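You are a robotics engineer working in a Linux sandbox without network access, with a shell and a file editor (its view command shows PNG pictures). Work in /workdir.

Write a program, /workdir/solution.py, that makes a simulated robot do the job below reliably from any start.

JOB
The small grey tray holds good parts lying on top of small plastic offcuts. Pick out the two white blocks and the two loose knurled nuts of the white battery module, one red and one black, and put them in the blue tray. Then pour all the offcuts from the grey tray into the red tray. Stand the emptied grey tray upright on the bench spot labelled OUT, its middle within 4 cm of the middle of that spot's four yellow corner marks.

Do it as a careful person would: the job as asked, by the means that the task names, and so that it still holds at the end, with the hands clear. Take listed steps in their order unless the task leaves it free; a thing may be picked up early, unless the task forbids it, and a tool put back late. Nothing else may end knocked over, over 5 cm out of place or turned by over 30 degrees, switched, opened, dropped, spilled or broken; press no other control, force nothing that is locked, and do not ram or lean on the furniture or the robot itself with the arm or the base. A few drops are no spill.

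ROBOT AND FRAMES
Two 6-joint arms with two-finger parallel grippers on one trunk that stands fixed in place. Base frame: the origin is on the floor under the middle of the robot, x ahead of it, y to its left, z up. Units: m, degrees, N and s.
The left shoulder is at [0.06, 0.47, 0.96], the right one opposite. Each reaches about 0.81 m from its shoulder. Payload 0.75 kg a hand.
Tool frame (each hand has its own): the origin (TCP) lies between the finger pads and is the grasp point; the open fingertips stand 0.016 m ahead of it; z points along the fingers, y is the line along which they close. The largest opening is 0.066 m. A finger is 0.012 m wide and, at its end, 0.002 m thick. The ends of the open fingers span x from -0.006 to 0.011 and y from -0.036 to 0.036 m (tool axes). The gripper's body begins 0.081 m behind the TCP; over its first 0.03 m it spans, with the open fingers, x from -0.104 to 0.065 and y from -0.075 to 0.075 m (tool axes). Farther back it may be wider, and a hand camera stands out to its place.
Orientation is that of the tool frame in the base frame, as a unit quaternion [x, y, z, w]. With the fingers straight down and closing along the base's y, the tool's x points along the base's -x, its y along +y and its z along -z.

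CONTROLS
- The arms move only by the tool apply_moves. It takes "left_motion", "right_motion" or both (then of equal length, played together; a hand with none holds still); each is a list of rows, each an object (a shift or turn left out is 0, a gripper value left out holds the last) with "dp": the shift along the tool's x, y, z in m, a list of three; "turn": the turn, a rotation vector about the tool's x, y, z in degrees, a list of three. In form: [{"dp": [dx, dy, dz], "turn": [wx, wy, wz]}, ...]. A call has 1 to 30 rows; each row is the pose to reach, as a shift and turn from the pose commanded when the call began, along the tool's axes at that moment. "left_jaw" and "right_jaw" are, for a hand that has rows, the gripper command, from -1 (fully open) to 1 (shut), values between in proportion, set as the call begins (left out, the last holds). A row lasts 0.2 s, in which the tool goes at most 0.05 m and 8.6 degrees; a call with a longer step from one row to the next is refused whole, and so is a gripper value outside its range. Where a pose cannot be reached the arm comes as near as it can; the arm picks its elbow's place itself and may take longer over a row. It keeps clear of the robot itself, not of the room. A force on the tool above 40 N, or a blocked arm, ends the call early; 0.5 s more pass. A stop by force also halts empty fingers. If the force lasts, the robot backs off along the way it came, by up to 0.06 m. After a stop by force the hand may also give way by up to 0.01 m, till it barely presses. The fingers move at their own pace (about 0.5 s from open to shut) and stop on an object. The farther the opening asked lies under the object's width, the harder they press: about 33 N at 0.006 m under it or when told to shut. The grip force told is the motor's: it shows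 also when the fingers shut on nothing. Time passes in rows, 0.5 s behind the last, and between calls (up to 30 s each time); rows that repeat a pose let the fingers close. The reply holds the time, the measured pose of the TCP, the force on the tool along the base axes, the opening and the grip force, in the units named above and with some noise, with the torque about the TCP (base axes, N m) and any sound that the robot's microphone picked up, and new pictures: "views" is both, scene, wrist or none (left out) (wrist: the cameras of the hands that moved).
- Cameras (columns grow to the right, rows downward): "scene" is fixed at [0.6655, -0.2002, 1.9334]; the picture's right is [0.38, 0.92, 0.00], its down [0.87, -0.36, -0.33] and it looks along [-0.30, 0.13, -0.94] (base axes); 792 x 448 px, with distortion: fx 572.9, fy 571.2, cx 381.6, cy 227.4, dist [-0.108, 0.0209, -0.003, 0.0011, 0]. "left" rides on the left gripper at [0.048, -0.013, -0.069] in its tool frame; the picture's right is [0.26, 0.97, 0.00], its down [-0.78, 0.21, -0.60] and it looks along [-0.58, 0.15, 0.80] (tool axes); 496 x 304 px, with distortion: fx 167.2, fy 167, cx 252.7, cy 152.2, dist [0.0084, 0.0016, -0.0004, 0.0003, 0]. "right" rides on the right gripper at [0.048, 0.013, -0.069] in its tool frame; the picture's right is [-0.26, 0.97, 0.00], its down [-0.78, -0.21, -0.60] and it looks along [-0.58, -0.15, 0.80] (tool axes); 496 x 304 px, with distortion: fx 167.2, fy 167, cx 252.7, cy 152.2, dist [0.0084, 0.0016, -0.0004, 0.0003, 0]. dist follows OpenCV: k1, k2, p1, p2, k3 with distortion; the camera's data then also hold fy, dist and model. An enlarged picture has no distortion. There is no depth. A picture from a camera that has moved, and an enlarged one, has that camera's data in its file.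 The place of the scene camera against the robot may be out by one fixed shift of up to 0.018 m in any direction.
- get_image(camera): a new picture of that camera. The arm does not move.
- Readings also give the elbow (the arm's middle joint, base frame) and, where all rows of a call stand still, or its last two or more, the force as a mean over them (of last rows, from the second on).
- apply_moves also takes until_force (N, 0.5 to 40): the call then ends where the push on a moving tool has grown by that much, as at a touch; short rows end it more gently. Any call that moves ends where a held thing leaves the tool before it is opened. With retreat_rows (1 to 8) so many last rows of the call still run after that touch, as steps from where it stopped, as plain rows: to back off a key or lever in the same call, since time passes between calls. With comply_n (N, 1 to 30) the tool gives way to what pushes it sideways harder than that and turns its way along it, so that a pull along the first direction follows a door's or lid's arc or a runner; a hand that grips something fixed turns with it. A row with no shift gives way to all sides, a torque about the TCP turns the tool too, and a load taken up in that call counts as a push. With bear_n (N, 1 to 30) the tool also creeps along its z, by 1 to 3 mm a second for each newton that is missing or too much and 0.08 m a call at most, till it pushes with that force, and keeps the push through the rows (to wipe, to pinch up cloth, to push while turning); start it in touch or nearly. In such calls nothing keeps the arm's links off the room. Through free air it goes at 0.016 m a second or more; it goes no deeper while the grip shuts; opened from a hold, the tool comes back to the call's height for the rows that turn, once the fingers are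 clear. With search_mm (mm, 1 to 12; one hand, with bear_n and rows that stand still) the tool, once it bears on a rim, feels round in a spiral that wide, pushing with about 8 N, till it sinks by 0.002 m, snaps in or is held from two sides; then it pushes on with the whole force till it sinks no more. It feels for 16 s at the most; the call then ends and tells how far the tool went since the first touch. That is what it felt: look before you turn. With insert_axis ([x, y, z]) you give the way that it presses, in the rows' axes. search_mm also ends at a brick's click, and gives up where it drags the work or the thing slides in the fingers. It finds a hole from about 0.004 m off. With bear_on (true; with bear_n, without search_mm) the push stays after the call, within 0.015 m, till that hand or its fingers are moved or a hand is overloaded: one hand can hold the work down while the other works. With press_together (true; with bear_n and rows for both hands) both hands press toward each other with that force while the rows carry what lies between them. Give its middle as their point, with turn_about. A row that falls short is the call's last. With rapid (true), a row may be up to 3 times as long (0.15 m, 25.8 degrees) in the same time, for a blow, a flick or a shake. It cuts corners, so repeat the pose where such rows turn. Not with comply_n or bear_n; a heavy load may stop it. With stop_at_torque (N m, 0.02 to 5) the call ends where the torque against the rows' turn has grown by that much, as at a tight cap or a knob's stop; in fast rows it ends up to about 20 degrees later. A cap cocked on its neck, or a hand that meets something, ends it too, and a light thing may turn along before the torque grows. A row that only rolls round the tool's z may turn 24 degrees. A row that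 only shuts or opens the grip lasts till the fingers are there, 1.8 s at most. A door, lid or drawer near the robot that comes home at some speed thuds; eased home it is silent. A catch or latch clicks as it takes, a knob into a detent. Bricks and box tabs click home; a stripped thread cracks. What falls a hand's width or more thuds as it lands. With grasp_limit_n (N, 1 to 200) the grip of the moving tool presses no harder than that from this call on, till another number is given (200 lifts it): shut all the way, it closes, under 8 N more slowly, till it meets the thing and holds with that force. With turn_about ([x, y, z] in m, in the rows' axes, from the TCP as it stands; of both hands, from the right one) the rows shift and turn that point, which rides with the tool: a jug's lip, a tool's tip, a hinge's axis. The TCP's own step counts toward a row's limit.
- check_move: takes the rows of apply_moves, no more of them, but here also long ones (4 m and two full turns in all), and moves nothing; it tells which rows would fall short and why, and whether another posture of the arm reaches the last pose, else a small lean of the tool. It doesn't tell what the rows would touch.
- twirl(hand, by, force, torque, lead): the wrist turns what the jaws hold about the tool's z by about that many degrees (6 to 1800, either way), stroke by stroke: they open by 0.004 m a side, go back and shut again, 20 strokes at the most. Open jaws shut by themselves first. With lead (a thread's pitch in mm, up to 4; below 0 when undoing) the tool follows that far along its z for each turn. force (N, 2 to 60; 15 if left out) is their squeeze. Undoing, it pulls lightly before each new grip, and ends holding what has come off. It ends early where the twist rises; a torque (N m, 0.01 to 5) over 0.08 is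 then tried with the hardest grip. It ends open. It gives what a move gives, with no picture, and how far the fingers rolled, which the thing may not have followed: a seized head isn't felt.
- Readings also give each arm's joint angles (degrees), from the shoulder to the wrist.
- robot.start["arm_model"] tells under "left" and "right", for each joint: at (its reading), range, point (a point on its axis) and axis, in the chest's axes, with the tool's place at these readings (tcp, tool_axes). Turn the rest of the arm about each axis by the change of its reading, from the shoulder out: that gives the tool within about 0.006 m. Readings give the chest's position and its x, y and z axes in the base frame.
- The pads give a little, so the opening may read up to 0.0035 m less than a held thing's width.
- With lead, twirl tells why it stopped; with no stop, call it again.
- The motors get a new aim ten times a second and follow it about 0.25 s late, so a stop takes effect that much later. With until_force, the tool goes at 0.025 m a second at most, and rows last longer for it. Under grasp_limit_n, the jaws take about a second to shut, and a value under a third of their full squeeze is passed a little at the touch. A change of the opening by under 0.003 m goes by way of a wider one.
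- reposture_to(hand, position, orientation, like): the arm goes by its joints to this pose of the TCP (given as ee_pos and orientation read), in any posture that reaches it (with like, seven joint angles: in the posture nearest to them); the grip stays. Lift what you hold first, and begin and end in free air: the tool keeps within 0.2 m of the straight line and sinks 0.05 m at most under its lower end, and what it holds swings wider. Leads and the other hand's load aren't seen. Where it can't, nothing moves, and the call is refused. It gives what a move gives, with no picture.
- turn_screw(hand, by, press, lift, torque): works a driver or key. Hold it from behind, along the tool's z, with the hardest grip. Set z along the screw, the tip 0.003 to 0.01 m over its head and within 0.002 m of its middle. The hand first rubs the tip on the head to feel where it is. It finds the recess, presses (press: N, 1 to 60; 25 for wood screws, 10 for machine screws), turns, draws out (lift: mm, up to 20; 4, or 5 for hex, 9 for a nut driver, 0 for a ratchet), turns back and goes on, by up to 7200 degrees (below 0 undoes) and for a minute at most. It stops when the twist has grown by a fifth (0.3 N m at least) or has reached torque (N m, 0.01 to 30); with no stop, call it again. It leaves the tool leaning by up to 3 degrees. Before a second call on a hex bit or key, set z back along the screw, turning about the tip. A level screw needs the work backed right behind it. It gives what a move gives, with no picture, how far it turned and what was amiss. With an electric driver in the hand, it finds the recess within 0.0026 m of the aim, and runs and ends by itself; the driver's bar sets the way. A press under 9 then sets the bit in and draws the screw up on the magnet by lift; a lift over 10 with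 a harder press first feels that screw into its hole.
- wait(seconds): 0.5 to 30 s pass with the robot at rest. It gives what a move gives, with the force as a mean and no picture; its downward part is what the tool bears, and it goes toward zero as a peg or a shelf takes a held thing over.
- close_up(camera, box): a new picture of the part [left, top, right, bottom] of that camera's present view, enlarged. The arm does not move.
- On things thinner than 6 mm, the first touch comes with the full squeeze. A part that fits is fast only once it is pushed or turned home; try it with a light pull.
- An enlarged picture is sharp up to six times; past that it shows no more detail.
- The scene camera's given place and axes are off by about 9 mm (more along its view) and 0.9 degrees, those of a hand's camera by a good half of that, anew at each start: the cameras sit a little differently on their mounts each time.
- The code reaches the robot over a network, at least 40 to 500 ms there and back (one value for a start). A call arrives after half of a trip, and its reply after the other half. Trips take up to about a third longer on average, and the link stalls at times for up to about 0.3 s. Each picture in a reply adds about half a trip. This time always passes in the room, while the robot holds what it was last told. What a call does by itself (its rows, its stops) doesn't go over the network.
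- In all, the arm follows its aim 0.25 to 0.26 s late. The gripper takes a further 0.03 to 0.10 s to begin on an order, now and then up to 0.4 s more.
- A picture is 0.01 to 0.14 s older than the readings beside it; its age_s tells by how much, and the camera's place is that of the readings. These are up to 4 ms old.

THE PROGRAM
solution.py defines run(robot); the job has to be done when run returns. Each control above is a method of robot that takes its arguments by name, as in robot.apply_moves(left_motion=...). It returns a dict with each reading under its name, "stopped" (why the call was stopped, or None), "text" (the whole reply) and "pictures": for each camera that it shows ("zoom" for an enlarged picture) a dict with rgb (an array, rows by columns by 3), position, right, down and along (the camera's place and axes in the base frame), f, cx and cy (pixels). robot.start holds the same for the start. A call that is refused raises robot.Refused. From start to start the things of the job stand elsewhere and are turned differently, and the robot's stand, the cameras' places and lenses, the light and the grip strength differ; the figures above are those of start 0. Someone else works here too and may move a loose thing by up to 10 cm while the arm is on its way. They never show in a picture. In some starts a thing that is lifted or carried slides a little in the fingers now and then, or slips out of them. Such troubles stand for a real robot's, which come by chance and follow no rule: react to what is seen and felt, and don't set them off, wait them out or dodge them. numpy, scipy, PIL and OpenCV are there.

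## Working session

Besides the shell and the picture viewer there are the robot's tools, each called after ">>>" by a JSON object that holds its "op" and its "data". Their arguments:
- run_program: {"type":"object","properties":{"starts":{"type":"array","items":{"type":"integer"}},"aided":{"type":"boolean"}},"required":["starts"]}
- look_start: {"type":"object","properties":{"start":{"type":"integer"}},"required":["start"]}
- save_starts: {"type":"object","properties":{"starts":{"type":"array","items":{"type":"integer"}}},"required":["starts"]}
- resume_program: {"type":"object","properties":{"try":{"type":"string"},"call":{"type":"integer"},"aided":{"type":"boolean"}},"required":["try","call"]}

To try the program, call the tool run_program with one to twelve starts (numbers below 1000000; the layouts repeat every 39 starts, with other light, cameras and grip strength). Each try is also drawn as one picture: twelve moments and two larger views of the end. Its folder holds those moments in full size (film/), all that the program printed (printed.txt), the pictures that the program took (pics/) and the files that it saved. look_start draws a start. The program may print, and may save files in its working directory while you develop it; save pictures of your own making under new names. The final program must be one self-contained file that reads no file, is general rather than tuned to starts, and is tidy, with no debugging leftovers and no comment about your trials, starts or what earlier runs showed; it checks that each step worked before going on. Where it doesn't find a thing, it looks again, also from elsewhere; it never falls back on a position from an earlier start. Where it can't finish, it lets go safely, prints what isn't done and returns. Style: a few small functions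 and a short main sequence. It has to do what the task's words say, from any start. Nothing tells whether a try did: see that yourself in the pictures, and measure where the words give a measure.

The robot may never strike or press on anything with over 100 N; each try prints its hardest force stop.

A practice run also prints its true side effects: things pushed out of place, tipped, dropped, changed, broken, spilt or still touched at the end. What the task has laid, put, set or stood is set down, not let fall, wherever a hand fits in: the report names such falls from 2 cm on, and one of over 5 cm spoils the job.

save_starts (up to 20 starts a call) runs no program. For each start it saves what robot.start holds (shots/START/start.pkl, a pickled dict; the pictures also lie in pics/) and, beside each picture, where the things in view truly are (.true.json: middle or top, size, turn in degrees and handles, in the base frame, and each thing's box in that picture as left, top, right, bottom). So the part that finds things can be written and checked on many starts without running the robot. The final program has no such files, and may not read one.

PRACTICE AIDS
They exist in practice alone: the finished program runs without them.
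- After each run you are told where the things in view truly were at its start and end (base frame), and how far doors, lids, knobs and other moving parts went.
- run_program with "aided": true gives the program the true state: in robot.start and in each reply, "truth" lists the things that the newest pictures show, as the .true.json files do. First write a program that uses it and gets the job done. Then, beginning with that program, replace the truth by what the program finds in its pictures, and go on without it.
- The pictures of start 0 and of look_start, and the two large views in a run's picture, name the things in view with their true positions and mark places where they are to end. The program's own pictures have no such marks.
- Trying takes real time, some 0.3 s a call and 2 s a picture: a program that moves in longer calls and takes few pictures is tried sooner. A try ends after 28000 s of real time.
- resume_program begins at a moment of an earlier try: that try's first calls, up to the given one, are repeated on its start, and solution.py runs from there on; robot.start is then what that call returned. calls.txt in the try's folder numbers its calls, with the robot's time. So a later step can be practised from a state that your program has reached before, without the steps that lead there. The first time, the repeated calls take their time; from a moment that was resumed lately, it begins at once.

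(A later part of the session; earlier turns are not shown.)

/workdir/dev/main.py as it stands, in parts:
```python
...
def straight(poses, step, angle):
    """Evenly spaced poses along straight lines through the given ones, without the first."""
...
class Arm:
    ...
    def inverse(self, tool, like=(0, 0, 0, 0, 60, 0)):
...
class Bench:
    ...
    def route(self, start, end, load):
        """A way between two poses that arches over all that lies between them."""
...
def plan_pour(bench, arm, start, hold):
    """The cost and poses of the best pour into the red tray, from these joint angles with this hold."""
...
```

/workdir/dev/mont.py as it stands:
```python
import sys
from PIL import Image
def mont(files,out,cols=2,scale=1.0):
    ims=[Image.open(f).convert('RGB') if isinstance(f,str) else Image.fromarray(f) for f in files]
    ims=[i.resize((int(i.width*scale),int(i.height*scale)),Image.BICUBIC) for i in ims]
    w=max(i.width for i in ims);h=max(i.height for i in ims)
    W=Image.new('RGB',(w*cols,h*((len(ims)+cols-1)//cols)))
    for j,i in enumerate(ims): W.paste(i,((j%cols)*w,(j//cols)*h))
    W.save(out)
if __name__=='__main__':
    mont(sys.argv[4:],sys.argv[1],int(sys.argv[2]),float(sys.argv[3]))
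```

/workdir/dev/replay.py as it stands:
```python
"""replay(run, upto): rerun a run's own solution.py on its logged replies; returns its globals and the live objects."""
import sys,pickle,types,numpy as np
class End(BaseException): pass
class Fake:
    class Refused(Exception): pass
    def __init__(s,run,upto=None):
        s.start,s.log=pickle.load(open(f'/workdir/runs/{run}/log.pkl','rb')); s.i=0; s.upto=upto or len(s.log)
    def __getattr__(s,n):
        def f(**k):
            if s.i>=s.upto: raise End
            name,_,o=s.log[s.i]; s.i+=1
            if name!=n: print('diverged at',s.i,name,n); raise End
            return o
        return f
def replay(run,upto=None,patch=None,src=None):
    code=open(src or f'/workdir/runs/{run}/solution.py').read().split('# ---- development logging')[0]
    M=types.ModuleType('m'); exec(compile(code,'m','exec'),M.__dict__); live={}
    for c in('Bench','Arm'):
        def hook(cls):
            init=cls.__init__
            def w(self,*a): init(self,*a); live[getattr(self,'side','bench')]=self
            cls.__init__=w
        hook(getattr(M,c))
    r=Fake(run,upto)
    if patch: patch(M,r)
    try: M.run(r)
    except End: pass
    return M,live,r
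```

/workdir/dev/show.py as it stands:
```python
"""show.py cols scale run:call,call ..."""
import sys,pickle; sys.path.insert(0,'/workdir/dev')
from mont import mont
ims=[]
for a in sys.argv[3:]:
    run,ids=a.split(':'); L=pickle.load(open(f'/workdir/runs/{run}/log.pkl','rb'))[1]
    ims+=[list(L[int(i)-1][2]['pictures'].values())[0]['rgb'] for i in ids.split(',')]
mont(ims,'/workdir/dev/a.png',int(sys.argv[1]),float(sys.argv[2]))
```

>>> {"op": "run_program", "data": {"starts": [40,44,47,49,50,68]}}

```text
start 40: the program ran to its end; ended at 318 s after 206 calls; force stops 0; side effects: none; picture: runs/015_start40/film.png
truly, at the start (base frame, m): spacer block middle [0.42, 0.066, 0.9], turned 90.0 degrees; busbar tray top [0.439, -0.156, 0.884], turned 168.0 degrees; spacer block middle [0.42, 0.135, 0.898], turned 89.0 degrees; knurled terminal nut middle [0.436, 0.098, 0.894], turned 89.0 degrees; knurled terminal nut middle [0.404, 0.099, 0.894], turned 92.0 degrees; scrap tray middle [0.42, 0.1, 0.9], turned 90.0 degrees; reject tray middle [0.423, 0.409, 0.9], turned 91.0 degrees; plastic offcut middle [0.435, 0.075, 0.887], turned 90.0 degrees; plastic offcut middle [0.435, 0.12, 0.887], turned 110.0 degrees; plastic offcut middle [0.405, 0.075, 0.887], turned 130.0 degrees; plastic offcut middle [0.405, 0.12, 0.887], turned 150.0 degrees; outfeed spot top [0.64, 0.13, 0.88], turned 90.0 degrees; sponge middle [0.6, -0.375, 0.896]; knurled terminal nut middle [0.604, 0.4, 0.946], turned -87.0 degrees; busbar tray middle [0.439, -0.156, 0.89], turned 168.0 degrees
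truly, at the end (base frame, m): spacer block middle [0.447, -0.116, 0.894], turned 127.0 degrees; busbar tray top [0.439, -0.156, 0.884], turned 168.0 degrees; spacer block middle [0.387, -0.175, 0.893], turned 116.0 degrees; knurled terminal nut middle [0.406, -0.127, 0.891], turned 38.0 degrees; knurled terminal nut middle [0.377, -0.101, 0.891], turned 31.0 degrees; scrap tray middle [0.419, 0.109, 0.9], turned 88.0 degrees; reject tray middle [0.423, 0.409, 0.9], turned 91.0 degrees; plastic offcut middle [0.43, 0.079, 0.887], turned 73.0 degrees; plastic offcut middle [0.434, 0.124, 0.887], turned 109.0 degrees; plastic offcut middle [0.402, 0.077, 0.887], turned 127.0 degrees; plastic offcut middle [0.405, 0.125, 0.887], turned 152.0 degrees; outfeed spot top [0.64, 0.13, 0.88], turned 90.0 degrees; knurled terminal nut middle [0.596, 0.54, 0.946], turned -87.0 degrees; battery module middle [0.6, 0.47, 0.913], turned -87.0 degrees
truly, parts that move: test button slides from 0 (shut) to 3 (open) mm: -0 at the start, -0 to -0 on the way, -0 at the end; probe switch turns from 0 (shut) to 90 (open) degrees: 0 at the start, 0 to 0 on the way, 0 at the end; emergency stop button slides from 0 (shut) to 8 (open) mm: 0 at the start, 0 to 0 on the way, 0 at the end; test range dial turns from 0 (shut) to 90 (open) degrees: 0 at the start, 0 to 0 on the way, 0 at the end
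Setback: a move is out of reach
Setback: a move is out of reach
Setback: a move is out of reach
Setback: a move is out of reach
Setback: a move is out of reach
Setback: a move is out of reach
Not done: the grey tray is not seen empty on the spot
calls 206 clock 317.6

start 44: the program ran to its end; ended at 214 s after 119 calls; force stops 0; side effects: none; picture: runs/015_start44/film.png
truly, at the start (base frame, m): spacer block middle [0.47, 0.116, 0.9], turned 90.0 degrees; busbar tray top [0.456, -0.131, 0.884], turned -142.0 degrees; spacer block middle [0.47, 0.185, 0.898], turned 89.0 degrees; knurled terminal nut middle [0.486, 0.148, 0.894], turned 89.0 degrees; knurled terminal nut middle [0.454, 0.149, 0.894], turned 92.0 degrees; scrap tray middle [0.47, 0.15, 0.9], turned 90.0 degrees; reject tray middle [0.436, 0.412, 0.9], turned 114.0 degrees; plastic offcut middle [0.485, 0.125, 0.887], turned 90.0 degrees; plastic offcut middle [0.485, 0.17, 0.887], turned 110.0 degrees; plastic offcut middle [0.455, 0.17, 0.887], turned 150.0 degrees; outfeed spot top [0.69, 0.18, 0.88], turned 90.0 degrees; knurled terminal nut middle [0.654, 0.45, 0.946], turned -87.0 degrees
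truly, at the end (base frame, m): spacer block middle [0.503, -0.076, 0.894], turned 132.0 degrees; busbar tray top [0.456, -0.131, 0.884], turned -142.0 degrees; spacer block middle [0.463, -0.102, 0.893], turned 124.0 degrees; knurled terminal nut middle [0.412, -0.119, 0.891], turned 39.0 degrees; knurled terminal nut middle [0.469, -0.062, 0.891], turned 42.0 degrees; scrap tray middle [0.68, 0.171, 0.9], turned 90.0 degrees; reject tray middle [0.436, 0.412, 0.9], turned 115.0 degrees; plastic offcut middle [0.478, 0.336, 0.887], turned 107.0 degrees; plastic offcut middle [0.342, 0.46, 0.887], turned 125.0 degrees; plastic offcut middle [0.421, 0.425, 0.887], turned 149.0 degrees; plastic offcut middle [0.439, 0.342, 0.887], turned -23.0 degrees; outfeed spot top [0.69, 0.18, 0.88], turned 90.0 degrees
truly, parts that move: test button slides from 0 (shut) to 3 (open) mm: -0 at the start, -0 to -0 on the way, -0 at the end; probe switch turns from 0 (shut) to 90 (open) degrees: 0 at the start, 0 to 0 on the way, 0 at the end; emergency stop button slides from 0 (shut) to 8 (open) mm: 0 at the start, 0 to 0 on the way, 0 at the end; test range dial turns from 0 (shut) to 90 (open) degrees: 0 at the start, 0 to 0 on the way, 0 at the end; right clamp arm turns from 0 (shut) to 85 (open) degrees: 0 at the start, 0 to 0 on the way, 0 at the end
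calls 119 clock 213.4

start 47: the program ran to its end; ended at 424 s after 222 calls; force stops 0; side effects: none; picture: runs/015_start47/film.png
truly, at the start (base frame, m): spacer block middle [0.42, 0.066, 0.9], turned 90.0 degrees; busbar tray top [0.35, -0.147, 0.884], turned 91.0 degrees; spacer block middle [0.42, 0.135, 0.898], turned 89.0 degrees; knurled terminal nut middle [0.436, 0.098, 0.894], turned 89.0 degrees; knurled terminal nut middle [0.404, 0.099, 0.894], turned 92.0 degrees; scrap tray middle [0.42, 0.1, 0.9], turned 90.0 degrees; reject tray middle [0.414, 0.4, 0.9], turned -104.0 degrees; plastic offcut middle [0.435, 0.075, 0.887], turned 90.0 degrees; plastic offcut middle [0.435, 0.12, 0.887], turned 110.0 degrees; plastic offcut middle [0.405, 0.075, 0.887], turned 130.0 degrees; plastic offcut middle [0.405, 0.12, 0.887], turned 150.0 degrees; outfeed spot top [0.64, 0.13, 0.88], turned 90.0 degrees; sponge middle [0.6, -0.375, 0.896]; busbar tray middle [0.35, -0.147, 0.89], turned 91.0 degrees; knurled terminal nut middle [0.604, 0.4, 0.946], turned -87.0 degrees
truly, at the end (base frame, m): spacer block middle [0.373, -0.108, 0.894], turned 119.0 degrees; busbar tray top [0.35, -0.147, 0.884], turned 91.0 degrees; spacer block middle [0.324, -0.121, 0.893], turned 114.0 degrees; knurled terminal nut middle [0.358, -0.063, 0.891], turned 38.0 degrees; knurled terminal nut middle [0.314, -0.074, 0.891], turned 32.0 degrees; scrap tray middle [0.635, 0.127, 0.9], turned 92.0 degrees; reject tray middle [0.414, 0.4, 0.9], turned -104.0 degrees; plastic offcut middle [0.427, 0.281, 0.887], turned -75.0 degrees; plastic offcut middle [0.39, 0.337, 0.887], turned -15.0 degrees; plastic offcut middle [0.318, 0.298,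 0.887], turned -59.0 degrees; plastic offcut middle [0.447, 0.305, 0.887], turned -16.0 degrees; outfeed spot top [0.64, 0.13, 0.88], turned 90.0 degrees; knurled terminal nut middle [0.596, 0.54, 0.946], turned -87.0 degrees
truly, parts that move: test button slides from 0 (shut) to 3 (open) mm: -0 at the start, -0 to -0 on the way, -0 at the end; probe switch turns from 0 (shut) to 90 (open) degrees: 0 at the start, 0 to 0 on the way, 0 at the end; emergency stop button slides from 0 (shut) to 8 (open) mm: 0 at the start, 0 to 0 on the way, 0 at the end; test range dial turns from 0 (shut) to 90 (open) degrees: 0 at the start, 0 to 0 on the way, 0 at the end; reset button slides from 0 (shut) to 3 (open) mm: -0 at the start, -0 to -0 on the way, -0 at the end; right clamp arm turns from 0 (shut) to 85 (open) degrees: 0 at the start, 0 to 0 on the way, 0 at the end; tester power switch turns from 0 (shut) to 90 (open) degrees: 90 at the start, 90 to 90 on the way, 90 at the end
Setback: the grey tray has moved
Not done: the grey tray is not seen empty on the spot
calls 222 clock 424.3

start 49: the program ran to its end; ended at 563 s after 269 calls; force stops 0; side effects: none; picture: runs/015_start49/film.png
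truly, at the start (base frame, m): spacer block middle [0.42, 0.066, 0.9], turned 90.0 degrees; busbar tray top [0.46, -0.16, 0.884], turned -67.0 degrees; spacer block middle [0.42, 0.135, 0.898], turned 89.0 degrees; knurled terminal nut middle [0.436, 0.098, 0.894], turned 89.0 degrees; knurled terminal nut middle [0.404, 0.099, 0.894], turned 92.0 degrees; scrap tray middle [0.42, 0.1, 0.9], turned 90.0 degrees; reject tray middle [0.422, 0.38, 0.9], turned -93.0 degrees; plastic offcut middle [0.435, 0.075, 0.887], turned 90.0 degrees; plastic offcut middle [0.435, 0.12, 0.887], turned 110.0 degrees; plastic offcut middle [0.405, 0.075, 0.887], turned 130.0 degrees; plastic offcut middle [0.405, 0.12, 0.887], turned 150.0 degrees; outfeed spot top [0.64, 0.13, 0.88], turned 90.0 degrees; sponge middle [0.6, -0.375, 0.896]; knurled terminal nut middle [0.604, 0.4, 0.946], turned -87.0 degrees; busbar tray middle [0.46, -0.16, 0.89], turned -67.0 degrees
truly, at the end (base frame, m): spacer block middle [0.465, -0.099, 0.894], turned 126.0 degrees; busbar tray top [0.46, -0.16, 0.884], turned -67.0 degrees; spacer block middle [0.453, -0.157, 0.893], turned 123.0 degrees; knurled terminal nut middle [0.404, -0.12, 0.891], turned 34.0 degrees; knurled terminal nut middle [0.425, -0.095, 0.891], turned 24.0 degrees; scrap tray middle [0.632, 0.141, 0.9], turned 81.0 degrees; reject tray middle [0.422, 0.38, 0.9], turned -93.0 degrees; plastic offcut middle [0.366, 0.273, 0.887], turned 39.0 degrees; plastic offcut middle [0.451, 0.368, 0.887], turned 120.0 degrees; plastic offcut middle [0.35, 0.347, 0.887], turned -177.0 degrees; plastic offcut middle [0.388, 0.322, 0.887], turned -150.0 degrees; outfeed spot top [0.64, 0.13, 0.88], turned 90.0 degrees; knurled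 terminal nut middle [0.596, 0.54, 0.946], turned -87.0 degrees
truly, parts that move: test button slides from 0 (shut) to 3 (open) mm: -0 at the start, -0 to -0 on the way, -0 at the end; probe switch turns from 0 (shut) to 90 (open) degrees: 0 at the start, 0 to 0 on the way, 0 at the end; emergency stop button slides from 0 (shut) to 8 (open) mm: 0 at the start, 0 to 0 on the way, 0 at the end; right clamp arm turns from 0 (shut) to 85 (open) degrees: 0 at the start, 0 to 0 on the way, 0 at the end
Setback: the part can't be set down in the blue tray
Not done: the grey tray is not seen empty on the spot
calls 269 clock 562.4

start 50: the program ran to its end; ended at 531 s after 254 calls; force stops 0; side effects: none; picture: runs/015_start50/film.png
truly, at the start (base frame, m): spacer block middle [0.42, 0.066, 0.9], turned 90.0 degrees; busbar tray top [0.438, -0.185, 0.884], turned 95.0 degrees; spacer block middle [0.42, 0.135, 0.898], turned 89.0 degrees; knurled terminal nut middle [0.436, 0.098, 0.894], turned 89.0 degrees; knurled terminal nut middle [0.404, 0.099, 0.894], turned 92.0 degrees; scrap tray middle [0.42, 0.1, 0.9], turned 90.0 degrees; reject tray middle [0.421, 0.364, 0.9], turned -102.0 degrees; plastic offcut middle [0.435, 0.075, 0.887], turned 90.0 degrees; plastic offcut middle [0.435, 0.12, 0.887], turned 110.0 degrees; plastic offcut middle [0.405, 0.075, 0.887], turned 130.0 degrees; plastic offcut middle [0.405, 0.12, 0.887], turned 150.0 degrees; outfeed spot top [0.64, 0.13, 0.88], turned 90.0 degrees; sponge middle [0.6, -0.375, 0.896]; busbar tray middle [0.438, -0.185, 0.89], turned 95.0 degrees; knurled terminal nut middle [0.604, 0.4, 0.946], turned -87.0 degrees
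truly, at the end (base frame, m): spacer block middle [0.469, -0.144, 0.894], turned 123.0 degrees; busbar tray top [0.438, -0.185, 0.884], turned 95.0 degrees; spacer block middle [0.418, -0.161, 0.893], turned 122.0 degrees; knurled terminal nut middle [0.395, -0.111, 0.896], turned 122.0 degrees; knurled terminal nut middle [0.437, -0.118, 0.891], turned 37.0 degrees; scrap tray middle [0.636, 0.126, 0.9], turned 92.0 degrees; reject tray middle [0.421, 0.364, 0.9], turned -102.0 degrees; plastic offcut middle [0.387, 0.248, 0.89], turned -100.0 degrees; plastic offcut middle [0.402, 0.26, 0.887], turned -97.0 degrees; plastic offcut middle [0.372, 0.267, 0.887], turned -57.0 degrees; plastic offcut middle [0.424, 0.251, 0.887], turned 55.0 degrees; outfeed spot top [0.64, 0.13, 0.88], turned 90.0 degrees; knurled terminal nut middle [0.596, 0.54, 0.946], turned -87.0 degrees
truly, parts that move: test button slides from 0 (shut) to 3 (open) mm: -0 at the start, -0 to -0 on the way, -0 at the end; probe switch turns from 0 (shut) to 90 (open) degrees: 0 at the start, 0 to 0 on the way, 0 at the end; emergency stop button slides from 0 (shut) to 8 (open) mm: 0 at the start, 0 to 0 on the way, 0 at the end; test range dial turns from 0 (shut) to 90 (open) degrees: 0 at the start, 0 to 0 on the way, 0 at the end; reset button slides from 0 (shut) to 3 (open) mm: -0 at the start, -0 to -0 on the way, -0 at the end
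Setback: a move was stopped: stopped in row 11 (left hand): the held thing left the tool; the commanded pose is now the measured one
Not done: the grey tray is not seen empty on the spot
calls 254 clock 531.1

start 68: the program ran to its end; ended at 428 s after 234 calls; force stops 0; side effects: none; picture: runs/015_start68/film.png
truly, at the start (base frame, m): spacer block middle [0.47, 0.116, 0.9], turned 90.0 degrees; busbar tray top [0.547, -0.138, 0.884], turned -90.0 degrees; spacer block middle [0.47, 0.185, 0.898], turned 89.0 degrees; knurled terminal nut middle [0.486, 0.148, 0.894], turned 89.0 degrees; knurled terminal nut middle [0.454, 0.149, 0.894], turned 92.0 degrees; scrap tray middle [0.47, 0.15, 0.9], turned 90.0 degrees; reject tray middle [0.478, 0.387, 0.9], turned -79.0 degrees; plastic offcut middle [0.485, 0.125, 0.887], turned 90.0 degrees; plastic offcut middle [0.485, 0.17, 0.887], turned 110.0 degrees; plastic offcut middle [0.455, 0.125, 0.887], turned 130.0 degrees; plastic offcut middle [0.455, 0.17, 0.887], turned 150.0 degrees; outfeed spot top [0.69, 0.18, 0.88], turned 90.0 degrees
truly, at the end (base frame, m): spacer block middle [0.585, -0.063, 0.894], turned 135.0 degrees; busbar tray top [0.547, -0.138, 0.884], turned -90.0 degrees; spacer block middle [0.557, -0.104, 0.893], turned 131.0 degrees; knurled terminal nut middle [0.513, -0.092, 0.891], turned 48.0 degrees; knurled terminal nut middle [0.515, -0.069, 0.891], turned 39.0 degrees; scrap tray middle [0.691, 0.179, 0.9], turned 80.0 degrees; reject tray middle [0.478, 0.387, 0.9], turned -79.0 degrees; plastic offcut middle [0.521, 0.272, 0.887], turned -97.0 degrees; plastic offcut middle [0.482, 0.4, 0.887], turned -39.0 degrees; plastic offcut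 middle [0.447, 0.295, 0.887], turned 176.0 degrees; plastic offcut middle [0.432, 0.261, 0.887], turned 22.0 degrees; outfeed spot top [0.69, 0.18, 0.88], turned 90.0 degrees; knurled terminal nut middle [0.646, 0.59, 0.946], turned -87.0 degrees
truly, parts that move: test button slides from 0 (shut) to 3 (open) mm: -0 at the start, -0 to -0 on the way, -0 at the end; test range dial turns from 0 (shut) to 90 (open) degrees: 0 at the start, 0 to 0 on the way, 0 at the end; probe switch turns from 0 (shut) to 90 (open) degrees: 0 at the start, 0 to 0 on the way, 0 at the end; emergency stop button slides from 0 (shut) to 8 (open) mm: 0 at the start, 0 to 0 on the way, 0 at the end; right clamp arm turns from 0 (shut) to 85 (open) degrees: 0 at the start, 0 to 0 on the way, 0 at the end
Not done: the grey tray is not seen empty on the spot
calls 234 clock 428.4
```

```bash
cd /workdir && echo 40; grep -m1 -B9 -A3 "TROUBLE" runs/015_start40/log.txt | cut -c1-115; for n in 44 47 49 50 68; do echo "== $n"; grep -E "offcut" runs/015_start$n/log.txt | cut -c1-150 | head -2; done; echo 47; grep -m1 -B4 -A1 "TROUBLE" runs/015_start47/log.txt | cut -c1-115; echo 49;  grep -m2 -B5 -A3 "TROUBLE" runs/015_start49/log.txt | cut -c1-115; echo 50; grep -m1 -B5 -A12 "TROUBLE" runs/015_start50/log.txt | cut -c1-115
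```

```text
40
#95 120s fit_tray grey[411.9 102.6]90 off [ 0.4 -0.3  0.  -1.3  2.1 -1.5] 
#97 126s move [ 250.  620. 1150.] h38 t0 err [ 1.6 -1.1  1.8] [ 0.1 -0.2  0.1] F[ -6  -7 -10] w66.0 
#98 126s find_parts offcut[397.7 134.5]-90 offcut[411.4  69.7]-51 offcut[439.   72.8]-90 
#98 126s plan_pinch [416.6 161.1 916. ] h0 t50 cpu 3.9
#100 136s move [416.6 161.1 950.5] h0 t50 err [-0.5 -2.  -0.6] [ 0.5  0.2 -0.3] F[-7 11  1] w18.3 
#101 136s fit_tray grey[414.4 104.8]90 off [ 0.4 -0.2 -0.3 -1.1  2.4 -1.2] 
#102 137s move [419.4 163.3 923. ] h0 t50 err [-0.4  1.2 -1.9] [-0.2  0.1  0. ] F[-1 -3  6] w18.3 
#103 138s move [419.4 163.3 916. ] h0 t50 err [ 0.7  1.7 -0.9] [-0.5 -0.   0. ] F[-1  0  5] w18.3 
#104 140s grip 0.0 -> 1.8 [420.3 164.  915. ] h0 t50 
#104 move TROUBLE a move is out of reach
#105 142s move [420.3 164.  945. ] h0 t50 err [ 0.8 -0.9  6.8] [ 0.2 -0.3 -0.7] F[  0  -2 -11] w1.8 
#106 143s move [420.3 164.  922. ] h0 t50 err [-1.5  2.2 -4. ] [-0.2  0.4  0.2] F[ 0 -1  5] w1.8 
#107 144s move [420.3 164.  915. ] h0 t50 err [ 0.5 -0.1  0.5] [-0.1 -0.   0.2] F[-7 10  3] w1.8 
== 44
#94 152s find_parts offcut[447.3 111.2]88 offcut[485.7 120.2]-90 offcut[443.  166.6]86 
== 47
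#94 137s find_parts offcut[437.4  73.6]-90 offcut[394.7 128.9]86 offcut[405.   68.3]-56 
#106 164s find_parts offcut[437.6  73.3]-90 offcut[404.9  68.2]-56 offcut[398.1 143.7]72 offcut[394.9 110.1]-85 
== 49
#129 228s find_parts offcut[400.5  71.2]8 offcut[432.6  80.9]-90 offcut[390.1 132.9]88 offcut[390.5  52.8]0 
#153 285s find_parts offcut[623.6  90.9]-9 
== 50
#114 193s find_parts offcut[440.   69.6]-90 offcut[408.9  69.2]-61 offcut[401.3 119.7]74 offcut[446.5 110.8]-86 
#138 252s find_parts offcut[665.6 163.4]5 
== 68
#94 126s find_parts offcut[439.3 179.2]-90 offcut[449.8 124. ]-18 offcut[486.1 127.7]-90 
#118 176s find_parts offcut[685.2 120.7]18 
47
#94 137s find_parts offcut[437.4  73.6]-90 offcut[394.7 128.9]86 offcut[405.   68.3]-56 
#94 137s plan_pinch [430.  158.8 916. ] h-2 t50 cpu 3.1
#96 147s move [430.  158.8 950.5] h-2 t50 err [ 0.1 -0.5 -0.2] [ 0.3  0.2 -0.7] F[-8  9  0] w17.8 
#97 147s fit_tray None off [ 0.1 -0.3 -0.2 -0.5 -0.8  6. ] 
#97 look_closely TROUBLE the grey tray has moved
#98 148s move [430.1 158.3 960.7] h-2 t50 err [-0.4 -0.3  5.4] [ 0.3 -0.6 -0.1] F[ 1  0 -9] w17.8 
49
#38 64s grip 0.0 -> 25.0 [418.4 126.8 910.7] h-90 t0 
#39 65s move [418.4 126.8 959.7] h-90 t0 err [ 0.9 -1.6  1.2] [0.2 0.1 0. ] F[ 0  1 -9] w25.0 
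#39 65s plan_drop [ 438.1 -148.3  915.6] h-59 t45 
#40 68s move [ 438.1 -148.3  945.6] h-59 t45 err [-1.6  1.6 -3.5] [ 0.3  0.6 -0. ] F[-16  28  -2] w25.0 
#41 68s fit_tray blue[ 466.9 -181.2]112 off [ 2.4 -0.3  0.  -6.4  1.   0.7] 
#41 look_closely TROUBLE the blue tray has moved
#42 73s move [ 364.8  -68.5 1058. ] h-3 t35 err [-0.4 -0.3 -0.8] [-0.2 -0.   0.1] F[ 14 -27   7] w25.0 
#43 73s fit_tray blue[ 457.6 -164. ]112 off [ 2.3 -0.3  0.2 -6.4  0.9  0.7] 
#43 73s plan_drop [ 436.2 -148.8  915.6] h-59 t45 
#44 78s move [ 436.2 -148.8  945.6] h-59 t45 err [-0.6  1.7 -2.5] [-0.   0.4 -0.1] F[-18  31  -4] w25.0 
#45 78s fit_tray None off [ 2.3 -0.3  0.2 -6.4  0.9  0.7] 
#45 look_closely TROUBLE the blue tray has moved
#46 82s move [ 363.   -68.7 1057.8] h-4 t35 err [-1.4 -0.3 -2.9] [-0.7  0.1 -0.1] F[  9 -16   0] w25.0 
#47 82s fit_tray blue[ 457.6 -163.2]112 off [ 2.3 -0.4  0.2 -6.4  0.9  0.7] 
#47 82s plan_drop [ 472.9 -140.3  915.4] h-56 t50 
50
#56 92s move [442.6 100.9 907.9] h-2 t20 err [-0.1 -0.6  1.3] [ 0.  -0.2  0.2] F[ 3 -3  8] w37.0 
#57 94s grip 0.0 -> 24.1 [444.2 100.4 909.2] h-2 t21 
#58 95s move [444.2 100.4 960.2] h-2 t21 err [-2.3  1.5 -1.2] [-0.1  0.5  0.3] F[-1  1 -8] w22.5 
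#58 95s plan_drop [ 446.3 -106.9  910.5] h-56 t35 
#60 100s jump [446.9 -54.4 937.3] h-42 t29 err [0.  0.3 6.7] [ 0.2 -0.6 -0. ] F[-2  1 -8] 
#60 play TROUBLE a move was stopped: stopped in row 11 (left hand): the held thing left the tool; the commanded pos
#60 move TROUBLE a move was stopped: stopped in row 11 (left hand): the held thing left the tool; the commanded pos
#61 101s grip 11.0 -> 10.9 [447.  -54.6 945.9] h-43 t30 
#62 102s move [447.  -54.6 950.9] h-43 t30 err [-0.4  0.6  0.2] [-0.2  0.3 -0.1] F[-1  2 -9] w10.9 
#62 102s let_go  
#64 108s move [ 405.   -57.5 1058.5] h-115 t35 err [-1.7  0.1  9.7] [-0.9 -0.1  0.2] F[-3  5 -9] w65.9 
#65 108s fit_tray blue[ 442.4 -185.1]93 off [-0.5  0.2 -0.3  1.1 -2.   7.5] 
#66 108s fit_tray blue[ 442.5 -186.1]93 off [-0.5  0.2 -0.4  1.  -2.1  7.5] 
#66 108s find_parts block[ 423.5 -157.6]-60 block[ 474.3 -143.4]-58 
#68 118s move [428.  104.7 980. ] h32 t0 err [-1.1 -0.5 -3.5] [-0.1  0.   0.1] F[ 21 -21   6] w65.9 
#69 118s fit_tray grey[426.8  98.8]88 off [-0.5  0.1 -0.5  1.  -2.2  7.5] 
#70 118s fit_tray grey[426.9  99.2]88 off [-0.5  0.1 -0.5  1.1 -2.2  7.4] 
#70 118s find_parts black nut[410.8  97.1]0 
```

```bash
cd /workdir && python dev/show.py 4 0.6 015_start49:153,41,45 015_start47:97 015_start50:138,66 015_start68:118 015_start47:94; grep -E "TROUBLE|find_parts.*nut" runs/015_start50/log.txt | cut -c1-60 | tr '\n' ';'; cat dev/t18.py
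```

```text
#15 24s find_parts red nut[442.9  98.4]-45 ;#15 24s find_parts black nut[410.8  99.5]0 ;#34 56s find_parts red nut[441.1  98.4]-45 ;#34 56s find_parts black nut[409.   98.9]0 ;#52 85s find_parts red nut[442.5  97.4]-45 ;#52 85s find_parts black nut[410.3  98.1]0 ;#54 89s find_parts red nut[443.6 100.9]-18 ;#60 play TROUBLE a move was stopped: stopped in row 11 (left;#60 move TROUBLE a move was stopped: stopped in row 11 (left;#70 118s find_parts black nut[410.8  97.1]0 ;#72 122s find_parts black nut[412.2  97.8]0 ;#85 141s find_parts black nut[ 450.  -122.8]-18 ;#90 151s find_parts red nut[470.3  20.7]-45 ;#90 151s find_parts black nut[ 638.6 -205.9]-90 ;#92 155s find_parts red nut[469.2  21.4]-52 ;#105 173s find_parts red nut[ 408.7 -113.2]-55 ;#105 173s find_parts black nut[ 449.4 -123.8]0 ;import sys; sys.path.insert(0,'/workdir/dev')
from replay import *; from mont import mont; import cv2
np.set_printoptions(precision=1,suppress=True,linewidth=200)
ims=[]; want=set(map(int,sys.argv[2:]))
def patch(M,r):
    fe=M.fit_edges
    def w(image,model,start,info,reaches,least):
        x,t,m,seen=o=fe(image,model,start,info,reaches,least)
        if len(x)==9:
            if not want or r.i in want: print(r.i,m.sum(),seen.sum(),(x-start)[6:8]*1e3)
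            if r.i in want:
                im=list(r.log[r.i-1][2]['pictures'].values())[0]['rgb'].copy(); seg=model(x)(x)
                for s,a,b in zip(seg,m,seen):
                    if abs(s).max()<2000: cv2.line(im,*map(tuple,np.round(s).astype(int)),(0,255,0) if a else (255,0,0) if b else (0,0,255),1)
                ims.append(im)
        return o
    M.fit_edges=w
import os; replay(sys.argv[1],max(want) if want else None,patch,os.environ.get("SRC"))
if ims: mont(ims,'dev/a.png',3,1)
```

View /workdir/dev/a.png

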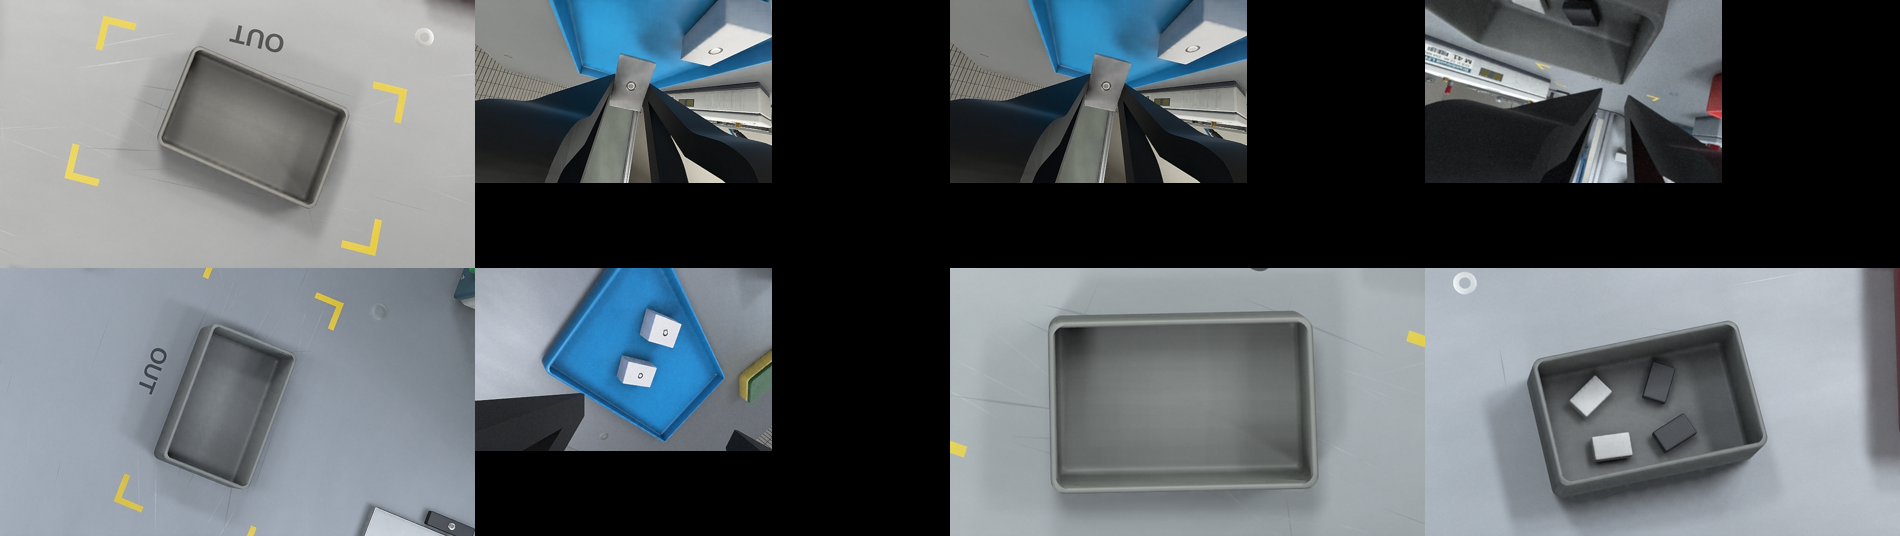

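```bash
cd /workdir && python - <<'E'
import sys; sys.path.insert(0,'dev')
from replay import *
np.set_printoptions(precision=0,suppress=True,linewidth=200)
M,live,r=replay('015_start40',104); arm,b=live['left'],live['bench']
print(arm.angles); c,path=M.plan_pour(b,arm,arm.angles,arm.hold); print(path[0][:3,3]*1e3, arm.inverse(path[0]))
q=arm.angles
for t in M.straight([arm.tool,*b.route(arm.tool,path[0],arm.load)],.03,6.5):
    q=arm.inverse(t,q); print(t[:3,3]*1e3,q)
E
python dev/show.py 2 1 015_start50:90,92
```

```text
Setback: a move is out of reach
[ -56.   15.  114.   70.   43. -107.]
[470. 433. 973.] [ 15.   3. 117. -60.  57. 105.]
[420. 164. 935.] [ -56.   13.  112.   66.   44. -103.]
[424. 186. 946.] [-52.   8. 117.  68.  38. -98.]
[429. 209. 958.] [-47.   3. 122.  68.  31. -92.]
[433. 231. 969.] [-42.  -2. 125.  65.  24. -82.]
[437. 254. 969.] [-36.  -4. 128.  60.  16. -70.]
[441. 276. 970.] [-29.  -7. 130.  36.   8. -40.]
[445. 298. 970.] [-22.  -8. 131. -32.   8.  36.]
[449. 321. 971.] [-15.  -8. 131. -60.  16.  70.]
[453. 343. 971.] [ -7.  -7. 130. -65.  24.  83.]
[457. 366. 972.] [ -1.  -5. 128. -66.  33.  91.]
[461. 388. 972.] [  5.  -3. 126. -64.  42.  96.]
[466. 411. 973.] [ 11.   0. 122. -62.  49. 101.]
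[470. 433. 973.] [ 15.   3. 117. -60.  57. 105.]
```

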